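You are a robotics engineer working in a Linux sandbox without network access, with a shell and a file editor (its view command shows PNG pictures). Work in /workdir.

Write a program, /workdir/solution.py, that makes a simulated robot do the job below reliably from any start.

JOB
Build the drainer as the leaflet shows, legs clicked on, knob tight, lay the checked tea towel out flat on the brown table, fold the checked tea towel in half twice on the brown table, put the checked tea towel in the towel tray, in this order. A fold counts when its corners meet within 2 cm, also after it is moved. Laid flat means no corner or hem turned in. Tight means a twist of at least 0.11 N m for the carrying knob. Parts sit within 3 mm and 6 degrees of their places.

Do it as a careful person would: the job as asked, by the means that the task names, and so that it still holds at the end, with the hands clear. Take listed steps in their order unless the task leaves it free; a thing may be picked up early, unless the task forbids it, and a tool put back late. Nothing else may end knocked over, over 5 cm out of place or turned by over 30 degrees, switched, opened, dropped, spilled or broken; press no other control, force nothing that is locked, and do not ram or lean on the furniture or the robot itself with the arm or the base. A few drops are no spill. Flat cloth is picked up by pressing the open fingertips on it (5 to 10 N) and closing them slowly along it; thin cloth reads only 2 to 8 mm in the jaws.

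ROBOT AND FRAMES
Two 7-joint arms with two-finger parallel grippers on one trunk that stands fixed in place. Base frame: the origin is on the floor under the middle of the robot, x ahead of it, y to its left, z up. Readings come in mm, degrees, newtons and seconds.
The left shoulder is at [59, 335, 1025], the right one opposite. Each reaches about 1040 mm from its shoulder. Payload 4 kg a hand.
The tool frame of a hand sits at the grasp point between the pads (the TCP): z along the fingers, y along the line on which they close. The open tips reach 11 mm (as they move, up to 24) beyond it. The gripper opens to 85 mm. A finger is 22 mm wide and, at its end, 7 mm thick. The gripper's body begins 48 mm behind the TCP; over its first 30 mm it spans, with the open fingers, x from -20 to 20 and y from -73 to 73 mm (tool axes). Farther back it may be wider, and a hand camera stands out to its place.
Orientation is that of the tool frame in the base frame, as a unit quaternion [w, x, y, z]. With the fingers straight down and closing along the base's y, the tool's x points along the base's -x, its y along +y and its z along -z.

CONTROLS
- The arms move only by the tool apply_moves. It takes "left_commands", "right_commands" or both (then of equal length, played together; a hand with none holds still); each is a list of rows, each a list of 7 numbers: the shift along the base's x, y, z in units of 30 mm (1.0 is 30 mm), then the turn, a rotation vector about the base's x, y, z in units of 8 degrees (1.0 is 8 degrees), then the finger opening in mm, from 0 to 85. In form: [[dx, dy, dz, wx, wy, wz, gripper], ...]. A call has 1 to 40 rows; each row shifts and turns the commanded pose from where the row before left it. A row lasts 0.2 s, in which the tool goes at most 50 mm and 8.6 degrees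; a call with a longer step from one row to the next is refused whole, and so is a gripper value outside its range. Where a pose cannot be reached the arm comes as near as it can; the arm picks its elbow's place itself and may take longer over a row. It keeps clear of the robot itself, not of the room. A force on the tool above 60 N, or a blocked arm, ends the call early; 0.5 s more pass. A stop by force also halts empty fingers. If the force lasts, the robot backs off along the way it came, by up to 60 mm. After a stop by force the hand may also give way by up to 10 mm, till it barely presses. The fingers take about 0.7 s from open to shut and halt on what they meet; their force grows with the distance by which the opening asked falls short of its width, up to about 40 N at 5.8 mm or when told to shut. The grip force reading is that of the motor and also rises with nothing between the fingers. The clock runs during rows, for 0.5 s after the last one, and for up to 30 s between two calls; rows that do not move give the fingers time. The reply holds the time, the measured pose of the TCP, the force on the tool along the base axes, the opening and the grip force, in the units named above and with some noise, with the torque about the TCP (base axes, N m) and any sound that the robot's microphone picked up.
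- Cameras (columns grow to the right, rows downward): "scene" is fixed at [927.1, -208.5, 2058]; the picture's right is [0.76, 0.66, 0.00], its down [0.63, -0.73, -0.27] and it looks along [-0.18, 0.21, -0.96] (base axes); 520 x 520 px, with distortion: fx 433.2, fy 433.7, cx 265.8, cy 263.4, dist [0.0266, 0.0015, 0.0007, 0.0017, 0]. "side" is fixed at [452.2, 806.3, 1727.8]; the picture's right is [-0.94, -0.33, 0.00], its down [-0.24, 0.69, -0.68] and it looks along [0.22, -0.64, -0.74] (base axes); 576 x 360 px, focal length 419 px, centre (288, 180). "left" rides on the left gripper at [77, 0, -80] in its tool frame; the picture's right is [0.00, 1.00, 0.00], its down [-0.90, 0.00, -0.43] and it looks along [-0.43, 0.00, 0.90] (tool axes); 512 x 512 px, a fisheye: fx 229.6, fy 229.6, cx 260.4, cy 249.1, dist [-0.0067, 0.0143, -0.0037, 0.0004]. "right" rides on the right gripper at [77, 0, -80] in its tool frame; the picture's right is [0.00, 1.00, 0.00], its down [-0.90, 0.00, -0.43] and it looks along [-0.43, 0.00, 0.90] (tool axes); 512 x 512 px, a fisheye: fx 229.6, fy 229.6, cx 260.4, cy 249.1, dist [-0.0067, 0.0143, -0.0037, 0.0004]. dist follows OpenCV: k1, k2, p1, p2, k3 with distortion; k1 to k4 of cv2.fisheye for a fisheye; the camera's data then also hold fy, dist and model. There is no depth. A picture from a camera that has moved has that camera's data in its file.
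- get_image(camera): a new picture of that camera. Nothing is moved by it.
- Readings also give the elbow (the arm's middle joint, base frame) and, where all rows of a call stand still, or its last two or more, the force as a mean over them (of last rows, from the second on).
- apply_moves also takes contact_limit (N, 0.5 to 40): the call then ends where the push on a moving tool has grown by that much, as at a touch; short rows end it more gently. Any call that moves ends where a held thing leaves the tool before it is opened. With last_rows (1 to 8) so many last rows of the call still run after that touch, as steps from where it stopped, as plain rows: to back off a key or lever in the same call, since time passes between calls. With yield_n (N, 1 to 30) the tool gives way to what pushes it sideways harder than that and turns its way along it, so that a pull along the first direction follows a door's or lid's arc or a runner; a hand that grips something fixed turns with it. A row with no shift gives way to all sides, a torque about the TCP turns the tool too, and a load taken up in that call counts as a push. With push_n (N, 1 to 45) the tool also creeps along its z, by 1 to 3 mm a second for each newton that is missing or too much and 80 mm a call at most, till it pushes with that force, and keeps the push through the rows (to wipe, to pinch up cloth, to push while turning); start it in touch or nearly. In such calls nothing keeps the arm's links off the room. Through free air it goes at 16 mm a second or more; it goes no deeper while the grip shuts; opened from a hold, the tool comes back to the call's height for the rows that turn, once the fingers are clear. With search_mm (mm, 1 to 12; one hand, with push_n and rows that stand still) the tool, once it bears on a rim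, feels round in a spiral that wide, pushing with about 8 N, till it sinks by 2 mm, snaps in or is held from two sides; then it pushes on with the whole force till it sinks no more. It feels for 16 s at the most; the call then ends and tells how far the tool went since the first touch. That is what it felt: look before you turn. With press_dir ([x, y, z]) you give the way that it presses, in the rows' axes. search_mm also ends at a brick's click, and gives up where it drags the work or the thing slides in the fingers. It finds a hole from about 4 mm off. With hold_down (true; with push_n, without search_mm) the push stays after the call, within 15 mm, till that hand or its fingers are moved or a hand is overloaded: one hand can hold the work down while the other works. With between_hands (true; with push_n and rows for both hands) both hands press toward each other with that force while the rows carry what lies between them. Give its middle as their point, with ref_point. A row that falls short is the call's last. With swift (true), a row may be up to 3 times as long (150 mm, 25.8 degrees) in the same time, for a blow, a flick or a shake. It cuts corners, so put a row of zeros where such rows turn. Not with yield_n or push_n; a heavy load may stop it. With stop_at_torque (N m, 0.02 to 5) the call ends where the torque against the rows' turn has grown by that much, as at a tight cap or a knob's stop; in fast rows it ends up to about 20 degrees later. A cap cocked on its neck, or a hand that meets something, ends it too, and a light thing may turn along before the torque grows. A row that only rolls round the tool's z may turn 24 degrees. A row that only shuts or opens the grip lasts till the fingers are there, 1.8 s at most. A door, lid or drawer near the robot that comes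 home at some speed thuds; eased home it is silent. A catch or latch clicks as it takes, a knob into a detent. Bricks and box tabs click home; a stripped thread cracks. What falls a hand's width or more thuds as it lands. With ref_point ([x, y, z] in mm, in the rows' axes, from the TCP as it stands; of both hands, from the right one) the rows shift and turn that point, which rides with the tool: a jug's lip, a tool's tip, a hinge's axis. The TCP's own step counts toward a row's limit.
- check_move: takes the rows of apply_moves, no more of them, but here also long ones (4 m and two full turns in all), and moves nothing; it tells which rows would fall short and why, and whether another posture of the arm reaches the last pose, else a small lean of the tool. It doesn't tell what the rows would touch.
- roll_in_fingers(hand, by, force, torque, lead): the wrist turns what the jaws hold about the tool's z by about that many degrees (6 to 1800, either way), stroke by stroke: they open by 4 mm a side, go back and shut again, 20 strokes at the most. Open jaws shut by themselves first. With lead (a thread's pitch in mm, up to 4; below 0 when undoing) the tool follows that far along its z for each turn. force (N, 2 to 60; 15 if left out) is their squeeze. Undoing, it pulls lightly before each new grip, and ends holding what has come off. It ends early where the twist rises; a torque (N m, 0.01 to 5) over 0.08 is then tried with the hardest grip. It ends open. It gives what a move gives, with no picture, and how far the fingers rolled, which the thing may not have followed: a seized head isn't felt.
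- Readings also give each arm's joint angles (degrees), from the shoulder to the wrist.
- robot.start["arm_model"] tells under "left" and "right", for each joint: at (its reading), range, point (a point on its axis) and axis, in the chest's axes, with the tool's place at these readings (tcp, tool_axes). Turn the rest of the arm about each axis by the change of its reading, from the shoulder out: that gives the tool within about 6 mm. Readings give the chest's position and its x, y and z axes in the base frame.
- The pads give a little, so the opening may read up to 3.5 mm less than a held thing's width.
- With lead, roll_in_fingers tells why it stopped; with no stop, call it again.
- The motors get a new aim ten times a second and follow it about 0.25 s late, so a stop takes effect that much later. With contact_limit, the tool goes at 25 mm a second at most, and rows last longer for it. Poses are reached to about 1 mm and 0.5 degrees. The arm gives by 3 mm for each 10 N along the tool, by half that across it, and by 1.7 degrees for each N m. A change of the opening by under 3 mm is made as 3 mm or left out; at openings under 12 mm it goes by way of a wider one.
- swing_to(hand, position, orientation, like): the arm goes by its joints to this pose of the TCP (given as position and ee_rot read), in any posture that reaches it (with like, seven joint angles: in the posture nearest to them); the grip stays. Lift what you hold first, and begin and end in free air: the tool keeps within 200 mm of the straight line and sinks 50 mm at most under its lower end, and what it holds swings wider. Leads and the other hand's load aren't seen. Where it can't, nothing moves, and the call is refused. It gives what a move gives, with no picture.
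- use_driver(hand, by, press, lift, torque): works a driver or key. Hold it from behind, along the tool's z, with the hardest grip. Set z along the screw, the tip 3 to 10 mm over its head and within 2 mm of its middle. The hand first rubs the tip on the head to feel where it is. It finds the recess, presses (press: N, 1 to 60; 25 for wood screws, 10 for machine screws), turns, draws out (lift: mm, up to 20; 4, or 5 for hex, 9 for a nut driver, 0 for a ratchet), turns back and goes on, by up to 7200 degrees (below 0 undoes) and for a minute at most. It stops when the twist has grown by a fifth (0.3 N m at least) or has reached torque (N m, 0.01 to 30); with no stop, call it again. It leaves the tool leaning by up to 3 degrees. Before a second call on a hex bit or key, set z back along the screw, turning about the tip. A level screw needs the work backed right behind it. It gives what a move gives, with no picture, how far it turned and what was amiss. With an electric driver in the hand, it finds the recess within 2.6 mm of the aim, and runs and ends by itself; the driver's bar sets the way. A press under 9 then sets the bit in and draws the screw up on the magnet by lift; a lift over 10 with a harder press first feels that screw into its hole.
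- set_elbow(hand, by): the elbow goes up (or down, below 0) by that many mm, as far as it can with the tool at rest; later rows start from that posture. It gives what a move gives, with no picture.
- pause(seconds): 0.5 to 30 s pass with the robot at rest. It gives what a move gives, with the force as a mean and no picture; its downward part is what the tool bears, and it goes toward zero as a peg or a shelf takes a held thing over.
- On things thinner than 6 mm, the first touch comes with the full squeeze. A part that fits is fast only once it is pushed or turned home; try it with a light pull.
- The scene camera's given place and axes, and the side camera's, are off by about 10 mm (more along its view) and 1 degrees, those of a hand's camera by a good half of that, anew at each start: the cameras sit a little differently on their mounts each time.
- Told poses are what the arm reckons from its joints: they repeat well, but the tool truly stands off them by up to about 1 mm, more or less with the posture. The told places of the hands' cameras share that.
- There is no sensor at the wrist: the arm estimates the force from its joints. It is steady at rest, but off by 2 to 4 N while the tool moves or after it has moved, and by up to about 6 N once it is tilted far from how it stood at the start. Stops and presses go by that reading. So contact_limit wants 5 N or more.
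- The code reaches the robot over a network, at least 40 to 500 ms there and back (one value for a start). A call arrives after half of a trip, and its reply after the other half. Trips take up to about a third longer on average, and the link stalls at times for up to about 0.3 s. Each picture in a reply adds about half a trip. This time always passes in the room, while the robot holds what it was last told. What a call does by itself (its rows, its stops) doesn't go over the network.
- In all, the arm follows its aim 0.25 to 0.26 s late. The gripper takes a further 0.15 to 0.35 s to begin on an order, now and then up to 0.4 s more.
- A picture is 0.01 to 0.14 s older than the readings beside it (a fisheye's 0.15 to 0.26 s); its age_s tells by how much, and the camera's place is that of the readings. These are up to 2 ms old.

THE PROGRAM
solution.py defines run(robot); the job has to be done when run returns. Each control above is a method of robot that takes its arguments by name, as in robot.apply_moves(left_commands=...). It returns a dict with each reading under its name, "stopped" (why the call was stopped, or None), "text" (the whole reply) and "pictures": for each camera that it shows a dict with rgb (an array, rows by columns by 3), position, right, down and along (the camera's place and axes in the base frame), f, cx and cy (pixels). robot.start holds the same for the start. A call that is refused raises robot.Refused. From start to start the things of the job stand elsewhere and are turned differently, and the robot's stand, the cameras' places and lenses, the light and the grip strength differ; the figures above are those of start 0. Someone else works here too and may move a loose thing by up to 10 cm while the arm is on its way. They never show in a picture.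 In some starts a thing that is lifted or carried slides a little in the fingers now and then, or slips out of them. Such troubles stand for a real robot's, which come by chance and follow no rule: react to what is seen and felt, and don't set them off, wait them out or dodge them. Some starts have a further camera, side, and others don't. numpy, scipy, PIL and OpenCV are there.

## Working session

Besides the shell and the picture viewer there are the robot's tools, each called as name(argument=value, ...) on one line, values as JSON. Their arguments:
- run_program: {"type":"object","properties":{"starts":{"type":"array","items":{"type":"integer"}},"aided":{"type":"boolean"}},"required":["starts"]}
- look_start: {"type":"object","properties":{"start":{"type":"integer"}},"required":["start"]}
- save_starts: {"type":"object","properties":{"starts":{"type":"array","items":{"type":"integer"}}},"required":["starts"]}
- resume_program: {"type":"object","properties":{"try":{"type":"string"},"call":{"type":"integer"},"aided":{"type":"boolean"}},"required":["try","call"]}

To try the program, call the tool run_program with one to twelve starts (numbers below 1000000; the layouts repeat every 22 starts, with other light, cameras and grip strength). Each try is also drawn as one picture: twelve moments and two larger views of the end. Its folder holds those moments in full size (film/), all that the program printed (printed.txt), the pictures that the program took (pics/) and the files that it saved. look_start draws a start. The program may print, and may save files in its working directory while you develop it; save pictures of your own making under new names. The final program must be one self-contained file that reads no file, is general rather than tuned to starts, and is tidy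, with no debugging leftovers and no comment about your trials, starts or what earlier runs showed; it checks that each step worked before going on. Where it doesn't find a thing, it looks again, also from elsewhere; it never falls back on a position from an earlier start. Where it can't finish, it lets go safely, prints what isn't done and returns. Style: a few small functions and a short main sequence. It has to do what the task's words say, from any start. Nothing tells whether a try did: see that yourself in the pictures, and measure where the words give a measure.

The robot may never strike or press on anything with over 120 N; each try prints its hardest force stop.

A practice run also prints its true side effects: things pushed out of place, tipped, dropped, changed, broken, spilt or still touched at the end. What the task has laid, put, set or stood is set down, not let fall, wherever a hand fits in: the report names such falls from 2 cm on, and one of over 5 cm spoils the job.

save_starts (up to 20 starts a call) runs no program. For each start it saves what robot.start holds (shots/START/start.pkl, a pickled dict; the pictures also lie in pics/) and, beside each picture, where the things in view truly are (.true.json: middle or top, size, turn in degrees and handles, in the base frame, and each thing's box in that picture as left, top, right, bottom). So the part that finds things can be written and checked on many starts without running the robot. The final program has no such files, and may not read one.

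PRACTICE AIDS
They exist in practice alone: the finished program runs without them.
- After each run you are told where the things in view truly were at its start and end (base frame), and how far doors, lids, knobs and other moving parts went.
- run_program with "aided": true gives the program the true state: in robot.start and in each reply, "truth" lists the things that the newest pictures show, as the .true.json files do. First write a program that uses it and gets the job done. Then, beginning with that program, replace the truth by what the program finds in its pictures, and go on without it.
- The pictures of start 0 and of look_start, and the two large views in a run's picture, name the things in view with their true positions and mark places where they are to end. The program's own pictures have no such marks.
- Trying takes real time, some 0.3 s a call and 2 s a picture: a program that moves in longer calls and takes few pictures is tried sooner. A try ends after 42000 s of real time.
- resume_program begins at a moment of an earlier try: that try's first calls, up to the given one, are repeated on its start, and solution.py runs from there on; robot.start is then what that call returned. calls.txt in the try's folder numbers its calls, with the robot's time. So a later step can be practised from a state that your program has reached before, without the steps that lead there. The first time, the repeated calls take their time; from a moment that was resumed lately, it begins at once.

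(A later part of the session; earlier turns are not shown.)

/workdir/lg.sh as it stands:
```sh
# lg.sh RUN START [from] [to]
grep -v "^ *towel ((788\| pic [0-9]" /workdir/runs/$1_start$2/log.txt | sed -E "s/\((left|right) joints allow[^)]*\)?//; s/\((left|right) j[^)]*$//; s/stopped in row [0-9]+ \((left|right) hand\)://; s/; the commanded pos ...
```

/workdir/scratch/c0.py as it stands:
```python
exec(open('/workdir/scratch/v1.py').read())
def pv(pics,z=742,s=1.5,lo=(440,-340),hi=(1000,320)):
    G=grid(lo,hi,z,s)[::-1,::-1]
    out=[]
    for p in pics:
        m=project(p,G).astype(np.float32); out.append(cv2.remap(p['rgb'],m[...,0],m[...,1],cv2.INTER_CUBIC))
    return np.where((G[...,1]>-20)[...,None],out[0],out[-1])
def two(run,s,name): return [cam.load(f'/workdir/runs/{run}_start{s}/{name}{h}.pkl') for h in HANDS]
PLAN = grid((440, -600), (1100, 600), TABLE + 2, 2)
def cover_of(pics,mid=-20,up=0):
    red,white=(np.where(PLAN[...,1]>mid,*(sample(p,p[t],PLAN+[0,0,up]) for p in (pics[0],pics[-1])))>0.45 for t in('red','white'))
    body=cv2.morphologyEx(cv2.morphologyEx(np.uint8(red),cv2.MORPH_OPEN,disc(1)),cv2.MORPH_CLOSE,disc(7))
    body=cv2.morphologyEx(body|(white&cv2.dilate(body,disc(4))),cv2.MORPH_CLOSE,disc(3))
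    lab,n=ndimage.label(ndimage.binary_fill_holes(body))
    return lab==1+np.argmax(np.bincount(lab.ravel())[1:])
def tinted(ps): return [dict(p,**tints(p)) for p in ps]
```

```bash
cd /workdir && for s in 133 134 135 136 137 138 145 146 147 148 151; do echo "== $s"; sh cl.sh 021 $s; done
```

```text
== 133

S1 (270,110,282,86) a0.173 b0.35 T top797 o0.17 g(157,51,199,181,337,149) |heap l(787,100) r(777,-23) str400 
S2 (506,315,444,318) a0.842 b0.34 T top768 o0.85 g(514,576,313,325,574,445) |corners1 l(783,244) r(790,-198) draw_-FAIL 
S3 (411,364,421,42) a0.462 b0.42 T top816 o0.47 g(437,302,137,372,454,366) |corners1 l(878,176) r(741,-160) str405 
S4 (500,368,510,354) a0.995 b0.29 T top756 o0.99 g(505,631,352,373,618,513) |fold l(700,226) r(708,-250) 
S5 (504,184,502,182) a0.508 b0.38 T top754 o0.51 g(511,521,21,9,505,515) |lift r(687,-2) r(617,-3) 
S6 (324,168,348,266) a0.353 b0.36 T top890 o0.31 g(327,327,14,13,316,316) hang(25,44,21,33,48,56) 
S7 (250,186,256,166) a0.261 b0.37 T top771 o0.27 g(12,20,14,22,29,24) 
S8 (264,174,256,166) a0.261 b0.39 T top771 o0.27 g(12,20,14,22,29,24) |press 
S9 (262,178,256,164) a0.260 b0.37 T top766 o0.26 g(12,20,13,22,28,24) |grip hang(14,21,14,21,29,24) 
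S10 (259,184,241,96) a0.208 b0.40 T top775 o0.22 g(12,15,11,24,32,25) |press 
S11 (261,182,253,76) a0.207 b0.44 T top771 o0.22 g(12,15,10,24,32,25)
== 134
!!UNFINISHED the base is not to be found
== 135

S1 (275,113,286,87) a0.181 b0.37 T top797 o0.17 g(157,51,199,181,337,149) |heap l(791,103) r(780,-25) str418 
S2 (510,330,484,324) a0.885 b0.32 T top761 o0.88 g(513,598,331,321,592,485) |corners1 l(798,218) r(801,-221) l(795,214) r(796,-214) str421 
S3 (516,366,514,364) a1.023 b0.33 T top748 o0.99 g(514,633,370,373,634,513) |fold l(705,232) r(704,-254) 
S4 (512,186,514,184) a0.512 b0.30 T top753 o0.51 g(516,516,8,5,514,514) |lift r(688,-7) r(617,-6) 
S5 (374,184,329,287) a0.380 b0.35 T top892 o0.29 g(299,300,8,5,297,298) !!FORCED UNDO |smooth |press 
S6 (518,184,504,184) a0.506 b0.30 T top750 o0.51 g(505,508,9,5,502,505) |lift r(706,-18) r(636,-17) 
S7 (342,180,311,275) a0.354 b0.36 T top885 o0.33 g(330,330,10,15,316,316) hang(21,24,3,14,20,22) 
S8 (254,182,256,184) a0.254 b0.32 T top760 o0.26 g(8,7,7,14,11,8) 
S9 (254,182,258,184) a0.255 b0.32 T top760 o0.26 g(8,7,7,14,11,8) |press 
S10 (238,188,256,192) a0.250 b0.31 T top759 o0.26 g(9,10,10,15,12,13) |press 
S11 (238,182,254,190) a0.247 b0.31 T top759 o0.25 g(8,10,8,15,12,12) |press 
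S12 (236,186,252,190) a0.245 b0.32 T top759 o0.25 g(8,10,8,15,13,13) |grip hang(8,8,7,14,11,6) 
S13 (243,113,256,183) a0.216 b0.35 T top774 o0.22 g(6,7,8,17,15,12) |press 
S14 (250,184,246,110) a0.216 b0.36 T top771 o0.22 g(5,7,8,17,15,12)
== 136

S1 (271,110,279,87) a0.174 b0.36 T top797 o0.17 g(157,51,199,181,337,149) |heap l(789,102) r(779,-26) r(787,-28) str338 
S2 (436,329,397,285) a0.696 b0.39 T top779 o0.69 g(442,498,224,340,497,389) |corners1 l(777,190) r(765,-176) str355 
S3 (412,370,448,365) a0.852 b0.32 T top760 o0.84 g(456,553,320,373,543,397) |corners-1 l(518,153) r(532,-226) l(524,148) str372 
S4 (420,361,422,363) a0.840 b0.38 T top763 o0.84 g(466,536,294,364,529,380) |corners1 l(823,172) r(836,-178) str338 
S5 (394,366,444,374) a0.846 b0.34 T top760 o0.83 g(454,563,295,369,517,403) |corners-1 l(520,148) r(526,-235) l(526,139) str371 
S6 (414,367,420,372) a0.837 b0.40 T top761 o0.83 g(437,555,289,370,493,385) |corners1 l(827,170) r(839,-175) str337 
S7 (406,370,452,371) a0.846 b0.33 T top757 o0.84 g(428,562,291,373,504,411) |corners-1 l(524,148) r(520,-235) l(530,137) str357 
S8 (418,366,398,376) a0.834 b0.32 T top763 o0.82 g(384,553,322,361,448,357) |corners1 l(837,160) r(839,-186) str338 
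S9 (410,366,456,361) a0.851 b0.33 T top763 o0.84 g(443,560,289,371,518,415) |corners-1 l(525,149) r(520,-236) !!if s.t > STATE.get('cap', 1e9): raise TimeoutError('cap') !!TimeoutError: cap
== 137

S1 (271,112,280,85) a0.167 b0.37 T top797 o0.17 g(157,51,199,181,337,149) |heap l(790,101) r(778,-23) str416 
S2 (484,312,498,316) a0.843 b0.31 T top756 o0.86 g(486,575,327,324,601,494) |corners1 l(786,216) r(800,-196) str404 
S3 (440,371,512,368) a0.977 b0.32 T top760 o0.96 g(421,548,370,359,632,516) |corners-1 l(528,231) r(522,-211) r(527,-207) str442 
S4 (508,366,484,341) a0.965 b0.32 T top748 o0.98 g(515,627,368,371,629,501) |corners1 l(839,208) r(820,-225) r(816,-223) r(813,-214) str421 
S5 (475,364,510,378) a0.997 b0.32 T top756 o0.99 g(496,637,374,368,617,515) |corners-1 l(519,206) r(540,-228) r(545,-220) str421 
S6 (504,366,480,365) a0.952 b0.32 T top757 o0.96 g(510,624,369,370,616,485) |corners1 l(837,202) r(811,-231) str420 
S7 (504,366,508,366) a1.001 b0.31 T top748 o0.99 g(511,632,372,370,631,511) |fold l(710,234) r(703,-244) 
S8 (504,180,512,180) a0.501 b0.31 T top752 o0.5 g(516,517,8,2,515,516) |lift r(686,0) r(616,0) 
S9 (360,177,298,292) a0.357 b0.34 T top885 o0.32 g(331,331,8,10,322,322) hang(15,22,15,14,23,26) 
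S10 (248,180,252,178) a0.247 b0.35 T top761 o0.25 g(3,6,5,13,13,11) 
S11 (250,180,252,176) a0.247 b0.33 T top761 o0.25 g(3,6,5,13,13,11) |press 
S12 (248,180,254,174) a0.242 b0.33 T top753 o0.26 g(3,10,8,13,14,13) |grip !!if s.t > STATE.get('cap', 1e9): raise TimeoutError('cap') !!TimeoutError: cap
== 138

S1 (270,113,286,82) a0.169 b0.36 T top797 o0.17 g(158,51,201,181,338,149) |heap l(789,97) r(777,-25) str384 
S2 (502,314,436,312) a0.802 b0.34 T top781 o0.8 g(511,588,323,314,553,440) |corners1 l(779,246) r(790,-183) str418 
S3 (502,364,506,354) a0.990 b0.34 T top770 o0.98 g(507,628,360,372,623,509) |fold l(703,233) r(703,-242) 
S4 (502,178,506,180) a0.505 b0.37 T top760 o0.51 g(513,526,25,13,502,515) |lift r(688,-1) r(616,-1) 
S5 (412,165,412,215) a0.350 b0.33 T top880 o0.39 g(441,395,48,75,371,324) lift_-FAIL |smooth |press 
S6 (490,10,467,104) a0.188 b0.36 T top805 o0.22 g(447,437,20,230,235,221) |lift r(616,-56) r(604,-57) 
S7 (393,10,398,144) a0.172 b0.32 T top892 o0.18 g(353,347,13,202,241,234) hang(123,115,10,229,300,297) 
S8 (330,110,294,120) a0.231 b0.35 T top801 o0.25 g(104,116,63,224,303,271) 
S9 (324,110,302,121) a0.228 b0.37 T top801 o0.25 g(104,116,63,224,303,271) |heap !!#194 376(left hand out of reach, approached as far as the arm can: r !!#195 377(left hand out of reach, approached as far as the arm can: r l(525,-10) !!#202 389(left hand out of reach, approached as far as the arm can: r !!#203 392(left hand out of reach, approached as far as the arm can: r
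== 145

S1 (271,114,284,87) a0.174 b0.35 T top797 o0.17 g(157,51,199,181,337,149) |heap l(785,104) r(777,-22) str405 
S2 (508,308,482,332) a0.874 b0.35 T top766 o0.88 g(512,577,311,334,607,485) |corners1 l(792,225) r(800,-209) str422 
S3 (510,368,512,362) a1.008 b0.30 T top747 o0.98 g(513,630,368,372,634,513) |fold l(708,232) r(704,-251) 
S4 (506,186,506,182) a0.502 b0.30 T top753 o0.5 g(516,514,5,4,515,513) |lift r(687,-8) r(615,-8) 
S5 (345,174,300,268) a0.332 b0.35 T top883 o0.32 g(336,334,6,10,327,325) !!FORCED UNDO |smooth |press 
S6 (514,174,514,180) a0.502 b0.34 T top756 o0.51 g(512,519,8,9,504,511) |lift r(696,-22) r(625,-23) 
S7 (375,153,406,174) a0.334 b0.37 T top885 o0.38 g(436,399,39,77,367,329) lift_-FAIL |smooth |press 
S8 (498,104,502,80) a0.301 b0.39 T top777 o0.31 g(512,504,10,3,509,501) |lift r(610,-22) r(573,-19) 
S9 (362,100,359,80) a0.216 b0.31 T top893 o0.19 g(318,308,21,3,317,307) hang(25,73,94,32,49,80) 
S10 (211,88,244,160) a0.188 b0.38 T top789 o0.19 g(23,78,101,21,38,64) 
S11 (254,72,255,108) a0.182 b0.41 T top789 o0.19 g(23,78,101,21,38,64) |heap !!#218 498(left hand out of reach, approached as far as the arm can: r !!#219 499(left hand out of reach, approached as far as the arm can: r l(746,59) !!#226 512(left hand out of reach, approached as far as the arm can: r !!#227 513(left hand out of reach, approached as far as the arm can: r
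== 146

S1 (271,112,282,86) a0.175 b0.36 T top797 o0.17 g(157,51,199,181,337,149) |heap l(788,101) r(778,-25) str423 
S2 (510,308,502,304) a0.876 b0.35 T top756 o0.88 g(514,562,277,325,600,486) |corners1 l(791,218) r(800,-216) str420 
S3 (506,366,512,362) a1.012 b0.32 T top748 o0.99 g(513,631,368,372,634,514) |fold l(709,229) r(699,-254) 
S4 (510,184,510,182) a0.508 b0.32 T top751 o0.51 g(516,516,2,5,514,514) |lift r(684,-11) r(614,-12) 
S5 (364,182,352,283) a0.389 b0.35 T top895 o0.29 g(303,303,2,5,301,301) hang(19,27,13,11,30,35) 
S6 (254,182,256,178) a0.253 b0.31 T top757 o0.25 g(4,8,3,5,6,9) 
S7 (256,184,254,182) a0.255 b0.31 T top757 o0.25 g(4,8,3,5,6,9) |press 
S8 (256,184,248,178) a0.246 b0.30 T top757 o0.26 g(5,9,4,5,7,10) |grip hang(7,10,4,4,10,13) 
S9 (254,114,250,184) a0.217 b0.32 T top774 o0.22 g(3,8,4,4,5,6) |press 
S10 (248,184,254,114) a0.215 b0.32 T top770 o0.22 g(4,7,3,4,4,5)
== 147
!!#3 13s l(left hand out of reach, approached as far as the arm can: r !!#3 13s r(left hand out of reach, approached as far as the arm can: r !!#9 39s l(left hand out of reach, approached as far as the arm can: r !!#9 39s r(left hand out of reach, approached as far as the arm can: r 
S1 (267,114,280,87) a0.171 b0.37 T top797 o0.17 g(157,51,199,181,337,149) |heap l(788,102) r(779,-24) r(785,-26) str375 
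S2 (506,311,416,289) a0.766 b0.37 T top773 o0.77 g(514,565,302,309,549,425) |corners1 l(777,219) r(758,-211) str420 
S3 (506,364,510,364) a1.010 b0.32 T top749 o1.0 g(511,630,370,369,631,511) |fold l(697,236) r(703,-246) 
S4 (510,184,510,182) a0.505 b0.32 T top752 o0.5 g(513,513,4,8,513,513) |lift r(686,0) r(615,0) 
S5 (330,184,337,268) a0.345 b0.34 T top896 o0.29 g(301,301,4,8,301,301) hang(22,32,11,12,13,21) 
S6 (256,184,248,182) a0.252 b0.33 T top758 o0.26 g(17,17,2,8,17,18) 
S7 (254,184,250,184) a0.254 b0.34 T top758 o0.26 g(17,17,2,8,17,18) |press 
S8 (250,186,248,180) a0.247 b0.32 T top757 o0.26 g(16,17,1,8,17,19) |grip hang(17,20,3,6,16,19) 
S9 (256,100,250,184) a0.218 b0.35 T top781 o0.22 g(15,16,2,8,13,15) |press 
S10 (250,186,256,100) a0.219 b0.36 T top780 o0.23 g(16,17,2,7,14,16)
== 148

S1 (269,113,283,86) a0.175 b0.36 T top797 o0.17 g(157,51,199,181,337,149) |heap l(790,101) r(777,-24) str395 
S2 (508,315,440,308) a0.809 b0.33 T top765 o0.83 g(515,593,319,294,520,430) |corners1 l(783,242) r(788,-192) l(779,235) l(775,228) str420 
S3 (490,355,506,362) a0.990 b0.32 T top757 o0.98 g(495,614,367,361,629,512) |fold l(720,240) r(699,-232) 
S4 (504,182,508,180) a0.502 b0.32 T top753 o0.5 g(514,514,2,3,514,514) |lift r(686,5) r(614,5) 
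S5 (372,183,333,281) a0.373 b0.38 T top899 o0.29 g(308,307,2,3,308,307) !!FORCED UNDO |smooth |press 
S6 (510,182,512,178) a0.499 b0.31 T top752 o0.51 g(510,516,7,9,502,508) |lift r(706,2) r(637,3) 
S7 (378,184,288,275) a0.360 b0.36 T top902 o0.3 g(319,324,7,9,310,315) hang(8,14,9,15,20,22) 
S8 (230,159,258,174) a0.239 b0.39 T top784 o0.24 g(1,22,21,7,8,25) 
S9 (225,160,255,172) a0.236 b0.37 T top784 o0.24 g(1,22,21,7,8,25) |heap !!#204 391(left hand out of reach, approached as far as the arm can: r !!#205 392(left hand out of reach, approached as far as the arm can: r l(538,-4) !!#212 401(left hand out of reach, approached as far as the arm can: r !!#213 405(left hand out of reach, approached as far as the arm can: r
== 151

S1 (271,113,282,85) a0.174 b0.36 T top797 o0.17 g(157,51,199,181,337,149) |heap l(788,104) r(776,-23) str407 
S2 (474,306,444,338) a0.782 b0.38 T top778 o0.78 g(452,540,357,287,549,429) |corners1 l(776,225) r(796,-188) str308 
S3 (364,373,450,354) a0.759 b0.30 T top765 o0.76 g(367,498,365,366,563,406) |corners-1 l(525,186) r(530,-195) r(534,-190) str371 
S4 (476,344,426,346) a0.833 b0.36 T top771 o0.82 g(478,526,349,338,586,402) |corners1 l(817,180) r(792,-245) str423 
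S5 (480,354,503,329) a0.888 b0.34 T top760 o0.87 g(476,623,339,367,584,504) |corners-1 l(540,198) r(569,-237) l(546,191) r(573,-229) str418 
S6 (500,364,440,352) a0.899 b0.35 T top769 o0.9 g(487,592,346,334,567,453) |corners1 l(813,225) r(808,-215) l(808,215) str421 
S7 (494,358,508,352) a0.940 b0.31 T top758 o0.91 g(482,618,365,357,609,511) |corners-1 l(559,227) r(543,-213) l(563,221) r(549,-209) str421 
S8 (500,364,470,364) a0.927 b0.35 T top770 o0.93 g(503,606,363,370,613,473) |corners1 l(823,229) r(809,-205) str368 
S9 (446,364,478,352) a0.885 b0.38 T top767 o0.87 g(448,568,362,369,603,468) |corners-1 !!if s.t > STATE.get('cap', 1e9): raise TimeoutError('cap') !!TimeoutError: cap
```

```bash
cd /workdir && sh lg.sh 021 146 | sed -n '/> lay_flat/,$p' | cut -c1-210 | head -230
```

```text
> lay_flat  L(494.4,-14.1,[698.7,-420.5,770,0.4])
 #49 99s l [550.9,137.5,1019.7] w 85.1/0 F [1.6,0.9,0.2]
 #49 99s r [551.1,-164.1,1020] w 85.1/0 F [-0.1,0.6,0.1]
 TRUE survey ((788,-34,741),(814,-189,741),(760,1,767),(782,147,746)) top 797 open 0.17 gaps (157,51,199,181,337,149)
 = lies_flat False
 > take_heap   <198000>
  = best_spot [794,100]
  = best_spot [782,-22]
  > pinch  {left:[794,100,743.8,158.2,18.6,-7.4]} [831.4,-31] 32
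   #55 106s l [786.8,102.6,790.7] w 31.5/0 F [0.5,-0.7,-0.5]
   #56 108s l [786.7,102.8,768.7] w 31.5/0 F [0.4,-1,0.3] {contact_limit:8}
   #57 116s l [788.6,101.8,767.7] w 4.8/6 F [-1.7,0,7.4] {push_n:8,press_dir:(0,0,-1)}
   #58 118s l [786.2,101.8,779.2] w 2.1/35 F [1.4,0.4,-1.1]
   TRUE gather ((787,-34,741),(815,-188,741),(757,10,768),(779,142,764)) top 797 open 0.16 gaps (156,59,208,177,332,133)
  < pinch True
  #60 119s l [787.2,124.3,776] w 1.5/35 F [1,-2.3,2.6]
  > pinch  {right:[782,-22,742.8,-141.8,11.8,9.3]} [831.4,-31] 36
   #61 123s r [777.5,-26.7,789.8] w 36.5/0 F [0.5,1.5,1.4]
   #62 125s r [778.5,-26.4,772.5] w 36.5/1 F [-1.9,-0.9,7.5] {contact_limit:8}
   #63 129s r [778.5,-25.5,771.7] w 2.1/34 F [-0.1,-0.5,7.6] {push_n:8,press_dir:(0,0,-1)}
   #64 130s r [776.8,-26.5,786.4] w 2.1/35 F [1.1,-0.2,1.6]
   TRUE gather ((786,-29,741),(801,-186,741),(756,-10,742),(776,149,749)) top 799 open 0.15 gaps (157,35,181,178,336,160)
  < pinch True
 < take_heap {left:0,right:135}
 > draw_over_table   {left:0,right:135} -1
  #66 131s l [787,124.8,835.6] w 1.5/35 F [1,-1.9,0.9]
  #66 131s r [776.9,-27,845.8] w 2.1/35 F [1.3,0.6,0]
  #67 135s l [740.2,136,1168.5] w 1.5/35 F [0.2,1.1,-2.1]
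  #67 135s r [741.1,-164.9,1169.4] w 2.1/36 F [0,-0.9,0.2]
  TRUE carry_between ((751,165,810),(739,-261,868),(775,-186,1126),(716,166,1152)) top 1167 open 0.18 gaps (430,472,271,343,513,357)
  #69 138s l [740.4,200.4,1169.2] w 1.5/35 F [-0.4,-2.9,-1.3] {contact_limit:5}  TOUCH's lin
  #69 138s r [741.3,-229,1169.5] w 2.1/34 F [-0.2,1.1,-0.1] {contact_limit:5}  TOUCH's lin
  = stretch 423.07
  #70 140s l [875.2,199.5,1183.4] w 1.5/35 F [1.8,-1,-1.4]
  #70 140s r [875,-226.1,1184.9] w 2.1/35 F [0.8,-0.5,-0.3]
  TRUE carry_between ((882,204,823),(901,-280,884),(896,-246,1159),(865,234,1160)) top 1190 open 0.11 gaps (488,561,277,338,584,481)
  #72 141s l [875.1,198.5,1183.6] w 1.5/35 F [0,-1.4,-1.3]
  #72 141s r [875,-226.1,1183.9] w 2.1/35 F [1,-1,-0.4]
  #73 146s l [491.3,197.8,777.5] w 1.5/35 F [1,-0.7,3.6]
  #73 146s r [490.9,-225.6,776.7] w 2.1/35 F [1.2,-0.6,0.5]
  TRUE carry_between ((807,258,741),(814,-257,741),(519,-237,741),(471,236,755)) top 768 open 0.85 gaps (515,572,295,337,600,475)
  #75 148s l [491.5,197.5,776.7] w 29.6/0 F [-0.5,0.1,1.1]
  #75 148s r [491.1,-225.8,777] w 30.0/0 F [1.4,-1.3,0.5]
  #76 149s l [490.5,197.2,847] w 29.6/0 F [-0.2,1.1,-0.3]
  #76 149s r [491.4,-225.6,847.5] w 30.0/0 F [0.2,-0.9,0.1]
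 < draw_over_table True
 #77 153s l [550.5,136.1,1019.3] w 85.1/0 F [0.4,1.1,-1.5]
 #77 153s r [550.6,-164.7,1019.2] w 85.1/0 F [0.6,-1.1,0.8]
 TRUE survey ((806,257,741),(814,-257,741),(537,-237,741),(487,243,679)) top 756 open 0.88 gaps (514,562,277,325,600,486)
 = lies_flat False
 > take_corners   <198000> 1
  = best_spot [794,226]
  = best_spot [804,-224]
  > pinch  {left:[794,226,742.3,180,12,0],right:[804,-224,742.3,-180,12,0]} [652.1,-5.4] 32
   #83 160s l [789.1,227.3,790.3] w 31.9/0 F [0.6,0.8,-1]
   #83 160s r [799.2,-224.1,789.8] w 31.5/0 F [0.6,-0.1,-0.2]
   #84 162s l [789.3,226.8,768.1] w 31.5/0 F [-0.2,-0.3,-1.9] {contact_limit:8}
   #84 162s r [799.1,-224,767.9] w 31.5/0 F [0.7,-0.9,1.5] {contact_limit:8}
   #85 171s l [791.7,218.1,766.3] w 5.1/5 F [0.6,-5.6,7.9] {push_n:8,press_dir:(0,0,-1)}
   #85 171s r [800.4,-216.3,767.2] w 2.5/34 F [0.2,5.6,8] {push_n:8,press_dir:(0,0,-1)}
   #86 172s l [788.9,217.9,777.2] w 5.1/6 F [-0.3,-6,-1.1]
   #86 172s r [798.4,-216.3,778.5] w 2.5/35 F [-0.7,5.6,0]
   TRUE gather ((808,228,741),(814,-227,741),(538,-238,741),(485,245,681)) top 765 open 0.85 gaps (455,538,276,328,578,489)
  < pinch True
 < take_corners {left:0,right:0}
 > draw_over_table   {left:0,right:0} 1
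  #88 173s l [788.9,218.6,836.6] w 5.5/6 F [0.8,-7.3,-0.8]
  #88 173s r [798.1,-216.3,838] w 2.5/35 F [0.1,7.2,-0.7]
  #89 177s l [626,144.6,1171.3] w 2.5/35 F [0.3,-1.6,-0.5]
  #89 177s r [627.6,-172.5,1173.3] w 2.5/35 F [0.3,0,0.6]
  TRUE carry_between ((652,146,1133),(649,-181,1136),(665,-191,828),(653,208,808)) top 1163 open 0.2 gaps (327,454,308,330,508,399)
  #91 180s l [626.7,199.6,1170.9] w 2.5/35 F [-1.2,-3.2,-2.8] {contact_limit:5}  TOUCH's li
  #91 180s r [627.1,-227,1173] w 2.5/35 F [0.2,2.8,0.4] {contact_limit:5}  TOUCH's li
  = stretch 420.99
  #92 182s l [444.8,197.6,1174.1] w 2.5/35 F [0.6,-1.6,-1.9]
  #92 182s r [445.1,-226.2,1173.6] w 2.5/34 F [0,0.3,1.3]
  TRUE carry_between ((464,198,1132),(460,-234,1133),(407,-274,825),(407,233,807)) top 1163 open 0.18 gaps (432,565,315,331,571,507)
  #94 183s l [445,197.3,1174.1] w 2.5/35 F [0.6,-1.5,-1.5]
  #94 183s r [445.8,-226.4,1173.6] w 2.5/35 F [-0.3,0.3,0.9]
  #95 189s l [863.1,197.3,774.2] w 2.5/35 F [-0.2,0,2.7]
  #95 189s r [862.8,-225.9,770.2] w 2.5/34 F [-0.6,-0.9,1.3]
  TRUE carry_between ((890,211,745),(885,-240,741),(514,-267,741),(517,247,741)) top 766 open 0.97 gaps (451,608,371,374,610,514)
  #97 190s l [863.3,197.4,771.8] w 2.5/35 F [-0.1,-0.4,3.4] {push_n:7,press_dir:(0,0,-1)}
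  #97 190s r [863,-225.6,769.2] w 2.5/34 F [-2.6,-1.1,6.2] {push_n:7,press_dir:(0,0,-1)}
  #98 192s l [862.3,216.2,767.2] w 44.1/0 F [0.2,-0.7,-0.9] {push_n:7,press_dir:(0,0,-1)}
  #98 192s r [862.6,-244.7,766] w 44.8/1 F [-0.2,0.6,2.8] {push_n:7,press_dir:(0,0,-1)}
  #99 192s l [862.3,216.6,767.3] w 44.1/0 F [0.3,-0.7,-0.9]
  #99 192s r [862.6,-244.7,766] w 44.8/0 F [-0.3,0.6,2.8]
  #100 194s l [861.8,217.3,836.5] w 44.1/0 F [1.1,-0.3,-3.1]
  #100 194s r [862.1,-245.3,834] w 44.5/0 F [-0.9,0.5,-0.1]
 < draw_over_table True
 #101 197s l [550.5,135.9,1019.3] w 85.1/0 F [0.4,0.1,-0.9]
 #101 197s r [551.2,-165.1,1018.5] w 85.1/0 F [0.3,-0.8,0.4]
 TRUE survey ((892,241,741),(883,-272,741),(515,-266,741),(520,248,741)) top 748 open 0.99 gaps (513,631,368,372,634,514)
 = lies_flat True
< lay_flat <198000>
> fold_lengthwise   <198000>
 > pinch  {left:[706.7,229,740,88.9],right:[697.3,-254,740,-91.1]} [702,-12.5] 36
  #107 205s l [707.2,229.6,788.4] w 36.5/0 F [1.4,0.6,-0.7]
  #107 205s r [696.8,-254.7,787.7] w 35.5/0 F [0.1,0.3,0.1]
  #108 206s l [707.2,229.6,765.3] w 36.5/0 F [0.1,1.2,-0.4] {contact_limit:8}
  #108 206s r [697,-254.4,765.4] w 35.5/0 F [-0.3,1,2.1] {contact_limit:8}
  #109 215s l [709.3,229.1,765.1] w 2.9/12 F [1.8,2.5,7.2] {push_n:8,press_dir:(0,0,-1)}
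  #109 215s r [699,-254.2,765.9] w 3.2/4 F [-0.3,1.8,8] {push_n:8,press_dir:(0,0,-1)}
  #110 217s l [707.2,229.6,778.1] w 2.9/12 F [0.4,-1,-0.8]
  #110 217s r [696.9,-255,780.4] w 2.5/35 F [-0.2,1,1.1]
  TRUE gather ((877,244,741),(867,-271,741),(530,-266,741),(539,249,741)) top 769 open 0.92 gaps (515,616,337,338,614,515)
 < pinch True
 #112 224s l [698.9,228.2,773.9] w 2.9/12 F [1,1.1,0.7]
 #112 224s r [699.2,-256.4,773.7] w 2.5/35 F [-0.4,0,1.7]
 TRUE carry_between ((531,245,742),(531,-271,741),(529,-271,743),(526,243,743)) top 765 open 0.49 gaps (516,516,2,5,514,514)
 #114 225s l [698.7,228.4,773.4] w 15.6/0 F [1,1.7,-0.8]
 #114 225s r [698.9,-256.5,773.8] w 16.3/0 F [-0.7,0.4,1.2]
 #115 226s l [698.9,227.9,844.3] w 15.6/0 F [-0.6,-0.1,-0.8]
 #115 226s r [699.1,-256.5,844.7] w 16.3/0 F [-0.7,0.2,-0.7]
 > string_out
#116 230s l [550.7,136.1,1019.5] w 84.7/0 F [0.5,0.4,0.3]
#116 230s r [550.2,-163.7,1019.5] w 85.1/0 F [0.3,0.6,0.6]
TRUE survey ((531,245,742),(531,-271,741),(529,-271,743),(526,243,743)) top 751 open 0.51 gaps (516,516,2,5,514,514)
= lies_folded True
> fold_across   <198000>
 > lift_strip   <198000>
  = middle_line ([518,-13.2],[704,-12.8],0.11)
  #122 234s l [550.1,275.6,1019.8] w 84.7/0 F [1,0.2,-0.1]
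  #123 237s r [682,-12.9,785.5] w 50.4/0 F [0,-0.5,1.2]
  #124 239s r [682.3,-12.6,763.5] w 50.4/0 F [0.6,-0.7,1.6] {contact_limit:8}
  #125 248s r [684.7,-11,766.3] w 7.6/5 F [0.9,-0.8,12.3] {push_n:12,press_dir:(0,0,-1)}
  #126 249s r [682.3,-12.6,776.8] w 4.0/35 F [0.2,1.2,1.6]
  TRUE gather ((552,235,742),(547,-261,741),(545,-262,743),(547,234,743)) top 768 open 0.48 gaps (496,497,3,5,495,496)
  #128 250s r [682.4,-12.2,767.4] w 4.0/35 F [-0.2,0.5,3.9]
  #129 252s r [682.3,-12.1,767.4] w 19.9/0 F [-0.3,0.8,1.6]
  #130 254s r [610.8,-13.3,775.8] w 76.4/0 F [-0.2,0.6,0.8]
  #131 255s r [610.9,-13,756.9] w 76.4/0 F [0.9,0.2,1.4] {contact_limit:8}
  #132 261s r [614.2,-12.4,766.2] w 4.0/35 F [0.1,-1,12.1] {push_n:12,press_dir:(0,0,-1)}
  #133 262s r [610.5,-13.2,777.2] w 4.0/35 F [-1.3,0.2,-0.8]
  TRUE gather ((548,201,742),(545,-226,741),(544,-226,743),(543,200,743)) top 798 open 0.41 gaps (427,427,2,5,426,426)
  #135 264s r [610.7,-13.5,874.7] w 4.0/35 F [-0.4,1.2,-0.7]
  #136 265s l [550.6,275.9,1019.9] w 84.7/0 F [1.5,0.6,-0.1]
  TRUE survey ((538,139,741),(541,-164,741),(539,-164,743),(533,137,743)) top 895 open 0.29 gaps (303,303,2,5,301,301)
 < lift_strip True
 #140 271s r [455.5,-53.7,1044.4] w 4.0/34 F [0,0.9,0.4]
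 #141 272s r [455.8,-53.5,1044.1] w 4.0/35 F [-0.1,0.6,0.5]
 TRUE hang ((461,-102,799),(478,-93,801),(488,-101,805),(454,-111,801)) top 1062 open 0.06 gaps (19,27,13,11,30,35)
 #143 277s r [737,-54,777.6] w 4.0/35 F [-0.9,-0.3,1]
 #144 278s r [737,-53.7,777] w 22.0/0 F [-0.8,-0.3,0.9]
 #145 280s r [774,-53.7,802.3] w 22.0/0 F [0.7,-0.8,1.8]
#146 283s r [550.9,-53.9,1019.3] w 85.1/0 F [1.3,1.1,-0.1]
TRUE survey ((532,-141,745),(536,-143,743),(539,-144,741),(531,-146,746)) top 757 open 0.25 gaps (4,8,3,5,6,9)
= lies_folded True
> put_in_tray
 #150 286s l [515.1,401,1019.4] w 84.7/0 F [0.2,-0.8,-0.5]
 > shove  -20 [594.4,-20] 0 (6,20,4) 6
  #151 287s r [551.3,-19.4,1019.2] w 85.1/0 F [-0.5,0.7,-0.3]
  TRUE survey ((532,-141,745),(536,-143,743),(539,-144,741),(531,-146,746)) top 757 open 0.25 gaps (4,8,3,5,6,9)
  > press_and_slide  {right:[657.5,-50.5,746,-180]} {right:[594.4,-20,740,-180]}
   #155 291s r [657.8,-50,782.9] w 85.1/0 F [0,0.4,1.1]
   #156 293s r [657.9,-49.6,760.2] w 85.1/0 F [0.2,0.4,0.8] {contact_limit:8}
   #157 297s r [597.5,-20.4,753.7] w 86.1/2 F [2.7,-0.5,9] {push_n:10,press_dir:(0,0,-1)}
   #158 298s r [594.1,-20.2,816.6] w 85.1/0 F [0.2,1.5,0.3]
  #159 299s r [550.4,-19.9,1019.9] w 85.1/0 F [0.9,0.6,0.8]
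  TRUE survey ((473,-113,736),(478,-115,736),(482,-117,735),(472,-118,738)) top 757 open 0.26 gaps (5,9,4,5,7,10)
 < shove [[722,70],[474,66],[470,-112],[726,-114]]
 > grip_overhang   -84.00
  #163 309s r [490.7,-84.3,745.4] w 85.1/0 F [0.1,-1.8,0.7]
  #164 311s r [467.1,-84.3,750.8] w 4.0/35 F [2.4,-2.1,3.3]
 TRUE grip_overhang ((470,-113,751),(474,-114,745),(476,-114,740),(469,-117,753)) top 757 open 0.25 gaps (7,12,5,4,9,15)
 #166 318s r [836.9,-483.1,1106.5] w 4.0/35 F [-0.6,-1.5,-0.2]
 #167 320s r [836.6,-483.9,1106.4] w 4.0/34 F [-1,-1.7,0]
 TRUE hang ((839,-514,1104),(838,-514,1097),(840,-516,1094),(839,-517,1107)) top 1107 open 0.09 gaps (7,10,4,4,10,13)
 #169 324s r [584.7,-485.7,780.8] w 4.0/35 F [1.3,-0.2,3.3]
 #170 326s r [584.7,-485.6,779.7] w 26.0/0 F [0.2,0.3,2.2]
 #171 327s r [584.2,-486,850.3] w 26.0/0 F [-0.5,-1.3,1.3]
 > shove  -420.47 [698.7,-420.5] 0.43 (20,18,6) 10
  #172 330s r [550.3,-421.1,1019.5] w 85.1/0 F [-0.7,-0.6,1.9]
  TRUE survey ((563,-512,750),(565,-513,747),(567,-517,745),(564,-516,751)) top 774 open 0.22 gaps (3,8,4,4,5,6)
  > press_and_slide  {right:[696,-449.5,750,-181.5]} {right:[698.7,-420.5,740,-178.5]}
   #176 334s r [696.3,-449.9,785.7] w 85.1/0 F [-0.3,1,1.2]
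   #177 336s r [695.9,-449.3,763.6] w 85.1/0 F [0.1,0.5,1.4] {contact_limit:8}
   #178 339s r [701.1,-423.8,758.2] w 86.8/3 F [-0.3,-2.1,10.5] {push_n:10,press_dir:(0,0,-1)}
   #179 340s r [699.3,-421.3,822.3] w 85.1/0 F [0.6,1.2,0.8]   the held thing left the tool
  #180 343s r [551.5,-420,1018.3] w 85.1/0 F [-0.6,0.3,1.3]
  TRUE survey ((570,-492,749),(572,-494,746),(574,-497,745),(571,-496,750)) top 770 open 0.22 gaps (4,7,3,4,4,5)
 < shove [[822,-318],[576,-382],[576,-496],[824,-502]]
```

```bash
cd /workdir && for s in 136 151 137; do echo == $s; sh lg.sh 021 $s | grep -B2 "TRUE gather\|= stretch" | grep -v "^--" | sed -E 's/ +/ /g; s/F \[.*//; s/top.*//' | grep -v "TRUE carry" | awk '{printf "%s | ", $0} /TRUE|stretch/ {print ""}' | cut -c1-200 | head -40; done; ls runs/021_start146 | grep -v truth0 | head -30
```

```text
== 136
 #57 127s l [789,102,767.5] w 4.8/5  |  #58 129s l [786.6,102.1,778.2] w 2.4/43  |  TRUE gather ((787,-34,741),(814,-189,741),(759,11,766),(770,127,749))  | 
 #63 141s r [779.8,-26.8,770.4] w 1.2/42  |  #64 142s r [776.6,-25.7,782.8] w 0.8/43  |  TRUE gather ((784,-24,741),(796,-183,741),(743,18,741),(775,138,744))  | 
 #71 155s r [787.3,-28.1,771.9] w 1.6/43  |  #72 156s r [784.9,-27.6,784.5] w 1.6/43  |  TRUE gather ((788,-22,741),(802,-181,741),(737,9,741),(775,138,744))  | 
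 #77 164s l [741.4,148,1169.4] w 2.4/43  |  #77 164s r [740.9,-196.3,1169.5] w 1.6/42  |  = stretch 338.14 | 
 #94 206s l [775,189.5,778.1] w 1.9/43  |  #94 206s r [762.5,-176.2,778.6] w 2.4/42  |  TRUE gather ((792,204,741),(785,-203,741),(557,-214,741),(459,174,726))  | 
 #99 213s l [627,156.6,1172.6] w 1.9/43  |  #99 213s r [628.3,-204.5,1171.6] w 2.4/42  |  = stretch 355.42 | 
 #118 253s l [517,151,781.4] w 6.0/5  |  #118 253s r [530.2,-225.4,782.8] w 3.6/43  |  TRUE gather ((877,197,741),(824,-255,741),(513,-210,741),(504,163,746))  | 
 #125 271s l [524.2,148.6,767.1] w 6.0/5  |  #126 273s l [522.5,149.9,781.8] w 2.4/43  |  TRUE gather ((867,200,741),(824,-255,741),(512,-215,741),(505,150,765))  | 
 #131 282s l [741.4,166.2,1168.9] w 2.4/43  |  #131 282s r [741.5,-213.1,1169.5] w 3.6/42  |  = stretch 372.95 | 
 #148 316s l [821.4,173,777.5] w 3.6/5  |  #148 316s r [832.7,-178.1,775.4] w 4.3/6  |  TRUE gather ((838,186,741),(784,-245,741),(491,-200,740),(474,189,743))  | 
 #153 324s l [627.8,147.1,1172] w 1.9/43  |  #153 324s r [627.9,-196.6,1173] w 1.9/43  |  = stretch 338.12 | 
 #172 359s l [518.7,147.8,781.4] w 0.0/35  |  #172 359s r [525.1,-237.8,781.9] w 2.4/42  |  TRUE gather ((874,189,741),(791,-255,741),(503,-237,746),(505,163,745))  | 
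 #179 371s l [526.1,139.5,766.8] w 2.4/43  |  #180 372s l [523.9,141.5,782.6] w 2.4/43  |  TRUE gather ((873,188,741),(791,-255,741),(503,-235,747),(503,144,757))  | 
 #185 381s l [741.2,163.7,1168.8] w 2.4/43  |  #185 381s r [741.6,-213.5,1169.9] w 2.4/43  |  = stretch 371.16 | 
 #202 416s l [824.9,172.2,777.5] w 2.4/43  |  #202 416s r [836.2,-174.1,776.3] w 1.6/43  |  TRUE gather ((841,185,741),(765,-215,741),(478,-206,736),(473,182,738))  | 
 #207 424s l [627.9,147.1,1171.8] w 2.4/43  |  #207 424s r [628.1,-196,1172] w 1.6/43  |  = stretch 337.52 | 
 #226 464s l [522.6,148.2,781.8] w 0.0/34  |  #226 464s r [518,-235.6,780.9] w 4.0/43  |  TRUE gather ((886,168,741),(784,-246,741),(503,-236,768),(513,165,741))  | 
 #233 480s l [530.4,137.1,767.3] w 6.0/9  |  #234 482s l [528.3,136.6,782.8] w 1.9/43  |  TRUE gather ((881,171,741),(784,-246,741),(503,-233,768),(512,144,741))  | 
 #239 490s l [741.5,157.6,1169.5] w 1.9/43  |  #239 490s r [742.2,-205.1,1169.7] w 4.0/42  |  = stretch 357.00 | 
 #256 520s l [834.4,162.3,776.7] w 2.4/42  |  #256 520s r [837.1,-184.9,778] w 1.6/43  |  TRUE gather ((851,174,741),(797,-173,741),(481,-210,752),(498,156,741))  | 
 #261 528s l [627.6,147.6,1173.2] w 2.4/43  |  #261 528s r [627.2,-197.3,1172.9] w 1.6/43  |  = stretch 338.72 | 
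== 151
 #57 116s l [788.8,104.6,767.7] w 4.0/36  |  #58 117s l [785.8,105.1,779.3] w 3.5/36  |  TRUE gather ((787,-34,741),(814,-189,741),(760,12,766),(767,127,742))  | 
 #63 133s r [776.8,-23.3,770.7] w 5.2/4  |  #64 135s r [775,-23.8,785.4] w 2.0/37  |  TRUE gather ((787,-27,741),(799,-184,741),(776,5,765),(774,140,741))  | 
 #69 144s l [742,204.6,1169.3] w 3.5/37  |  #69 144s r [741.7,-209.3,1169.6] w 2.0/37  |  = stretch 407.72 | 
 #86 180s l [774.8,224.4,778.9] w 1.5/33  |  #86 180s r [794.6,-189.7,780.5] w 2.5/36  |  TRUE gather ((781,224,769),(813,-199,741),(458,-205,742),(509,231,741))  | 
 #91 187s l [628.2,154.3,1171.7] w 1.5/33  |  #91 187s r [628.2,-160.8,1172] w 2.5/36  |  = stretch 308.92 | 
 #110 225s l [523,185.6,782.8] w 2.0/33  |  #110 225s r [528.5,-195.5,783.6] w 0.5/35  |  TRUE gather ((882,167,750),(885,-209,741),(521,-188,741),(518,196,742))  | 
 #117 242s r [534.8,-190.9,768.7] w 6.5/6  |  #118 244s r [533.6,-191.4,785.3] w 2.5/36  |  TRUE gather ((882,167,750),(885,-209,741),(525,-192,750),(518,198,742))  | 
 #123 253s l [742.5,185.2,1168.9] w 2.0/33  |  #123 253s r [742,-192.2,1170] w 2.5/37  |  = stretch 371.40 | 
 #140 293s l [815.1,179.7,777.3] w 2.0/37  |  #140 293s r [790.7,-245.2,781.9] w 1.5/36  |  TRUE gather ((843,196,743),(819,-259,741),(491,-187,740),(491,218,741))  | 
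 #145 302s l [627.4,212.3,1172.6] w 2.0/36  |  #145 302s r [626.5,-218,1171.9] w 1.5/36  |  = stretch 423.95 | 
 #164 339s l [539.3,198,782.3] w 5.5/4  |  #164 339s r [567.9,-236.9,782.3] w 6.0/4  |  TRUE gather ((899,250,741),(898,-226,741),(560,-250,745),(535,207,741))  | 
 #172 359s l [544.2,193.6,782.4] w 2.5/36  |  #172 359s r [572.5,-232.1,782.4] w 2.5/37  |  TRUE gather ((897,250,741),(898,-226,741),(560,-250,755),(535,200,741))  | 
 #177 369s l [741.5,210.2,1168.6] w 2.5/37  |  #177 369s r [742.7,-214.6,1170.2] w 2.5/37  |  = stretch 418.91 | 
 #194 402s l [810.8,226.3,779.8] w 0.0/30  |  #194 402s r [806.7,-217.2,780.9] w 1.5/38  |  TRUE gather ((825,245,741),(827,-241,741),(485,-232,746),(490,245,741))  | 
 #201 414s l [808.2,215.5,767.2] w 2.0/37  |  #202 415s l [806,215.4,778.9] w 2.0/37  |  TRUE gather ((832,244,748),(825,-239,741),(481,-242,746),(493,250,741))  | 
 #207 424s l [628.1,211.2,1172.4] w 2.0/36  |  #207 424s r [627.5,-216.6,1171.7] w 1.5/37  |  = stretch 421.87 | 
 #226 462s l [556.9,227.2,781.9] w 6.5/6  |  #226 462s r [542.7,-215,783.1] w 5.5/6  |  TRUE gather ((907,244,741),(901,-239,741),(535,-228,744),(545,238,745))  | 
 #234 480s l [561.1,221.6,781.6] w 5.2/4  |  #234 480s r [547,-209.4,783.6] w 2.5/37  |  TRUE gather ((907,243,741),(897,-239,741),(533,-223,748),(545,237,743))  | 
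 #239 490s l [741.9,210.8,1169.4] w 2.0/36  |  #239 490s r [743,-216.4,1168.9] w 2.5/37  |  = stretch 421.07 | 
 #256 529s l [820.9,227.4,777.2] w 2.0/37  |  #256 529s r [806.4,-202.6,778.9] w 2.0/36  |  TRUE gather ((843,228,751),(846,-226,746),(479,-259,747),(477,249,741))  | 
 #261 537s l [627.6,184.2,1173.2] w 2.0/37  |  #261 537s r [628.5,-189.9,1172] w 2.0/37  |  = stretch 368.54 | 
== 137
 #57 119s l [790.5,101.9,768.8] w 1.6/44  |  #58 120s l [788.5,101,782.9] w 1.6/44  |  TRUE gather ((788,-34,741),(814,-189,741),(758,3,768),(774,143,750))  | 
 #63 135s r [778.6,-23.3,771.1] w 6.4/10  |  #64 137s r [777.3,-24.2,782.1] w 2.0/44  |  TRUE gather ((789,-31,741),(811,-188,741),(777,4,749),(780,159,753))  | 
 #69 145s l [741.3,210.3,1169.3] w 1.6/44  |  #69 145s r [740.8,-212.7,1170] w 2.0/44  |  = stretch 416.70 | 
 #86 175s l [784.5,215.7,779.9] w 2.0/44  |  #86 175s r [798.3,-197.5,777.9] w 2.4/44  |  TRUE gather ((809,242,741),(816,-208,741),(493,-239,697),(474,264,688))  | 
 #91 183s l [626.8,203.7,1173.6] w 2.0/44  |  #91 183s r [627.1,-206.7,1172.8] w 2.4/44  |  = stretch 404.34 | 
 #110 220s l [527,236.1,783.4] w 1.6/44  |  #110 220s r [521,-216,782.2] w 0.0/30  |  TRUE gather ((863,178,741),(870,-251,741),(496,-221,743),(522,245,745))  | 
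 #117 230s r [527.9,-207.7,766.9] w 2.4/44  |  #118 232s r [526.4,-210.1,781.4] w 2.0/44  |  TRUE gather ((862,179,741),(868,-251,741),(497,-214,758),(523,246,746))  | 
 #123 242s l [741,222.7,1169.4] w 1.6/44  |  #123 242s r [740.1,-226.2,1169.3] w 2.0/44  |  = stretch 442.78 | 
 #140 274s l [837,207.8,780.1] w 2.0/43  |  #140 274s r [818.5,-226.5,775.8] w 5.6/6  |  TRUE gather ((854,218,741),(839,-238,741),(470,-249,728),(488,257,741))  | 
 #147 290s r [816.1,-223.1,767.1] w 7.6/12  |  #148 291s r [813.7,-226.8,778.5] w 0.4/38  |  TRUE gather ((855,226,741),(843,-226,741),(473,-248,742),(488,257,741))  | 
 #155 312s r [813.3,-214.4,766.2] w 6.0/7  |  #156 313s r [810.8,-215.8,776.5] w 2.4/43  |  TRUE gather ((855,223,741),(825,-227,741),(477,-251,743),(488,256,741))  | 
 #161 322s l [626.4,211.8,1171] w 2.0/44  |  #161 322s r [627,-215.4,1172.7] w 2.4/44  |  = stretch 421.31 | 
 #180 359s l [517.1,207.9,783.3] w 2.0/43  |  #180 359s r [538.8,-229.9,781.3] w 0.0/33  |  TRUE gather ((876,263,741),(897,-241,744),(524,-262,746),(511,214,742))  | 
 #187 371s r [545.3,-220.9,766] w 2.4/43  |  #188 372s r [542.9,-221.8,780.5] w 2.0/42  |  TRUE gather ((869,260,741),(879,-245,743),(522,-235,769),(511,213,743))  | 
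 #193 382s l [740,211.9,1170.2] w 2.0/43  |  #193 382s r [741.4,-215.3,1169.1] w 2.0/42  |  = stretch 421.16 | 
 #210 416s l [835.3,202.5,779.8] w 4.8/5  |  #210 416s r [808.7,-231,778.6] w 2.4/41  |  TRUE gather ((854,210,741),(829,-245,746),(469,-253,722),(486,244,741))  | 
 #215 424s l [627.2,211.4,1172.8] w 2.0/45  |  #215 424s r [627.8,-214.8,1172.7] w 2.4/41  |  = stretch 420.55 | 
 #234 457s l [708.7,234.8,779.6] w 2.4/44  |  #234 457s r [700.8,-244.9,780.1] w 2.4/44  |  TRUE gather ((879,252,741),(872,-263,745),(533,-260,747),(541,254,741))  | 
 #249 490s r [686.6,0.3,766.1] w 6.8/8  |  #250 491s r [683.3,0.1,773.6] w 6.4/7  |  TRUE gather ((544,249,741),(549,-248,741),(545,-249,748),(541,248,742))  | 
 #256 507s r [616.2,0.1,765.9] w 8.8/6  |  #257 509s r [612.3,-0.3,777.2] w 3.6/31  |  TRUE gather ((546,222,741),(547,-220,741),(543,-221,748),(542,214,742))  | 
calls.txt
cover01.npz
cover02.npz
cover03.npz
cover04.npz
cover05.npz
cover06.npz
cover07.npz
cover08.npz
cover09.npz
cover10.npz
film
film.png
log.txt
pics
printed.txt
solution.py
```

```bash
cd /workdir/scratch && python3 sv.py 021 136:2,3,4,5 151:5,6,7,8 137:3,4,5,6
```

```text
(no output)
```

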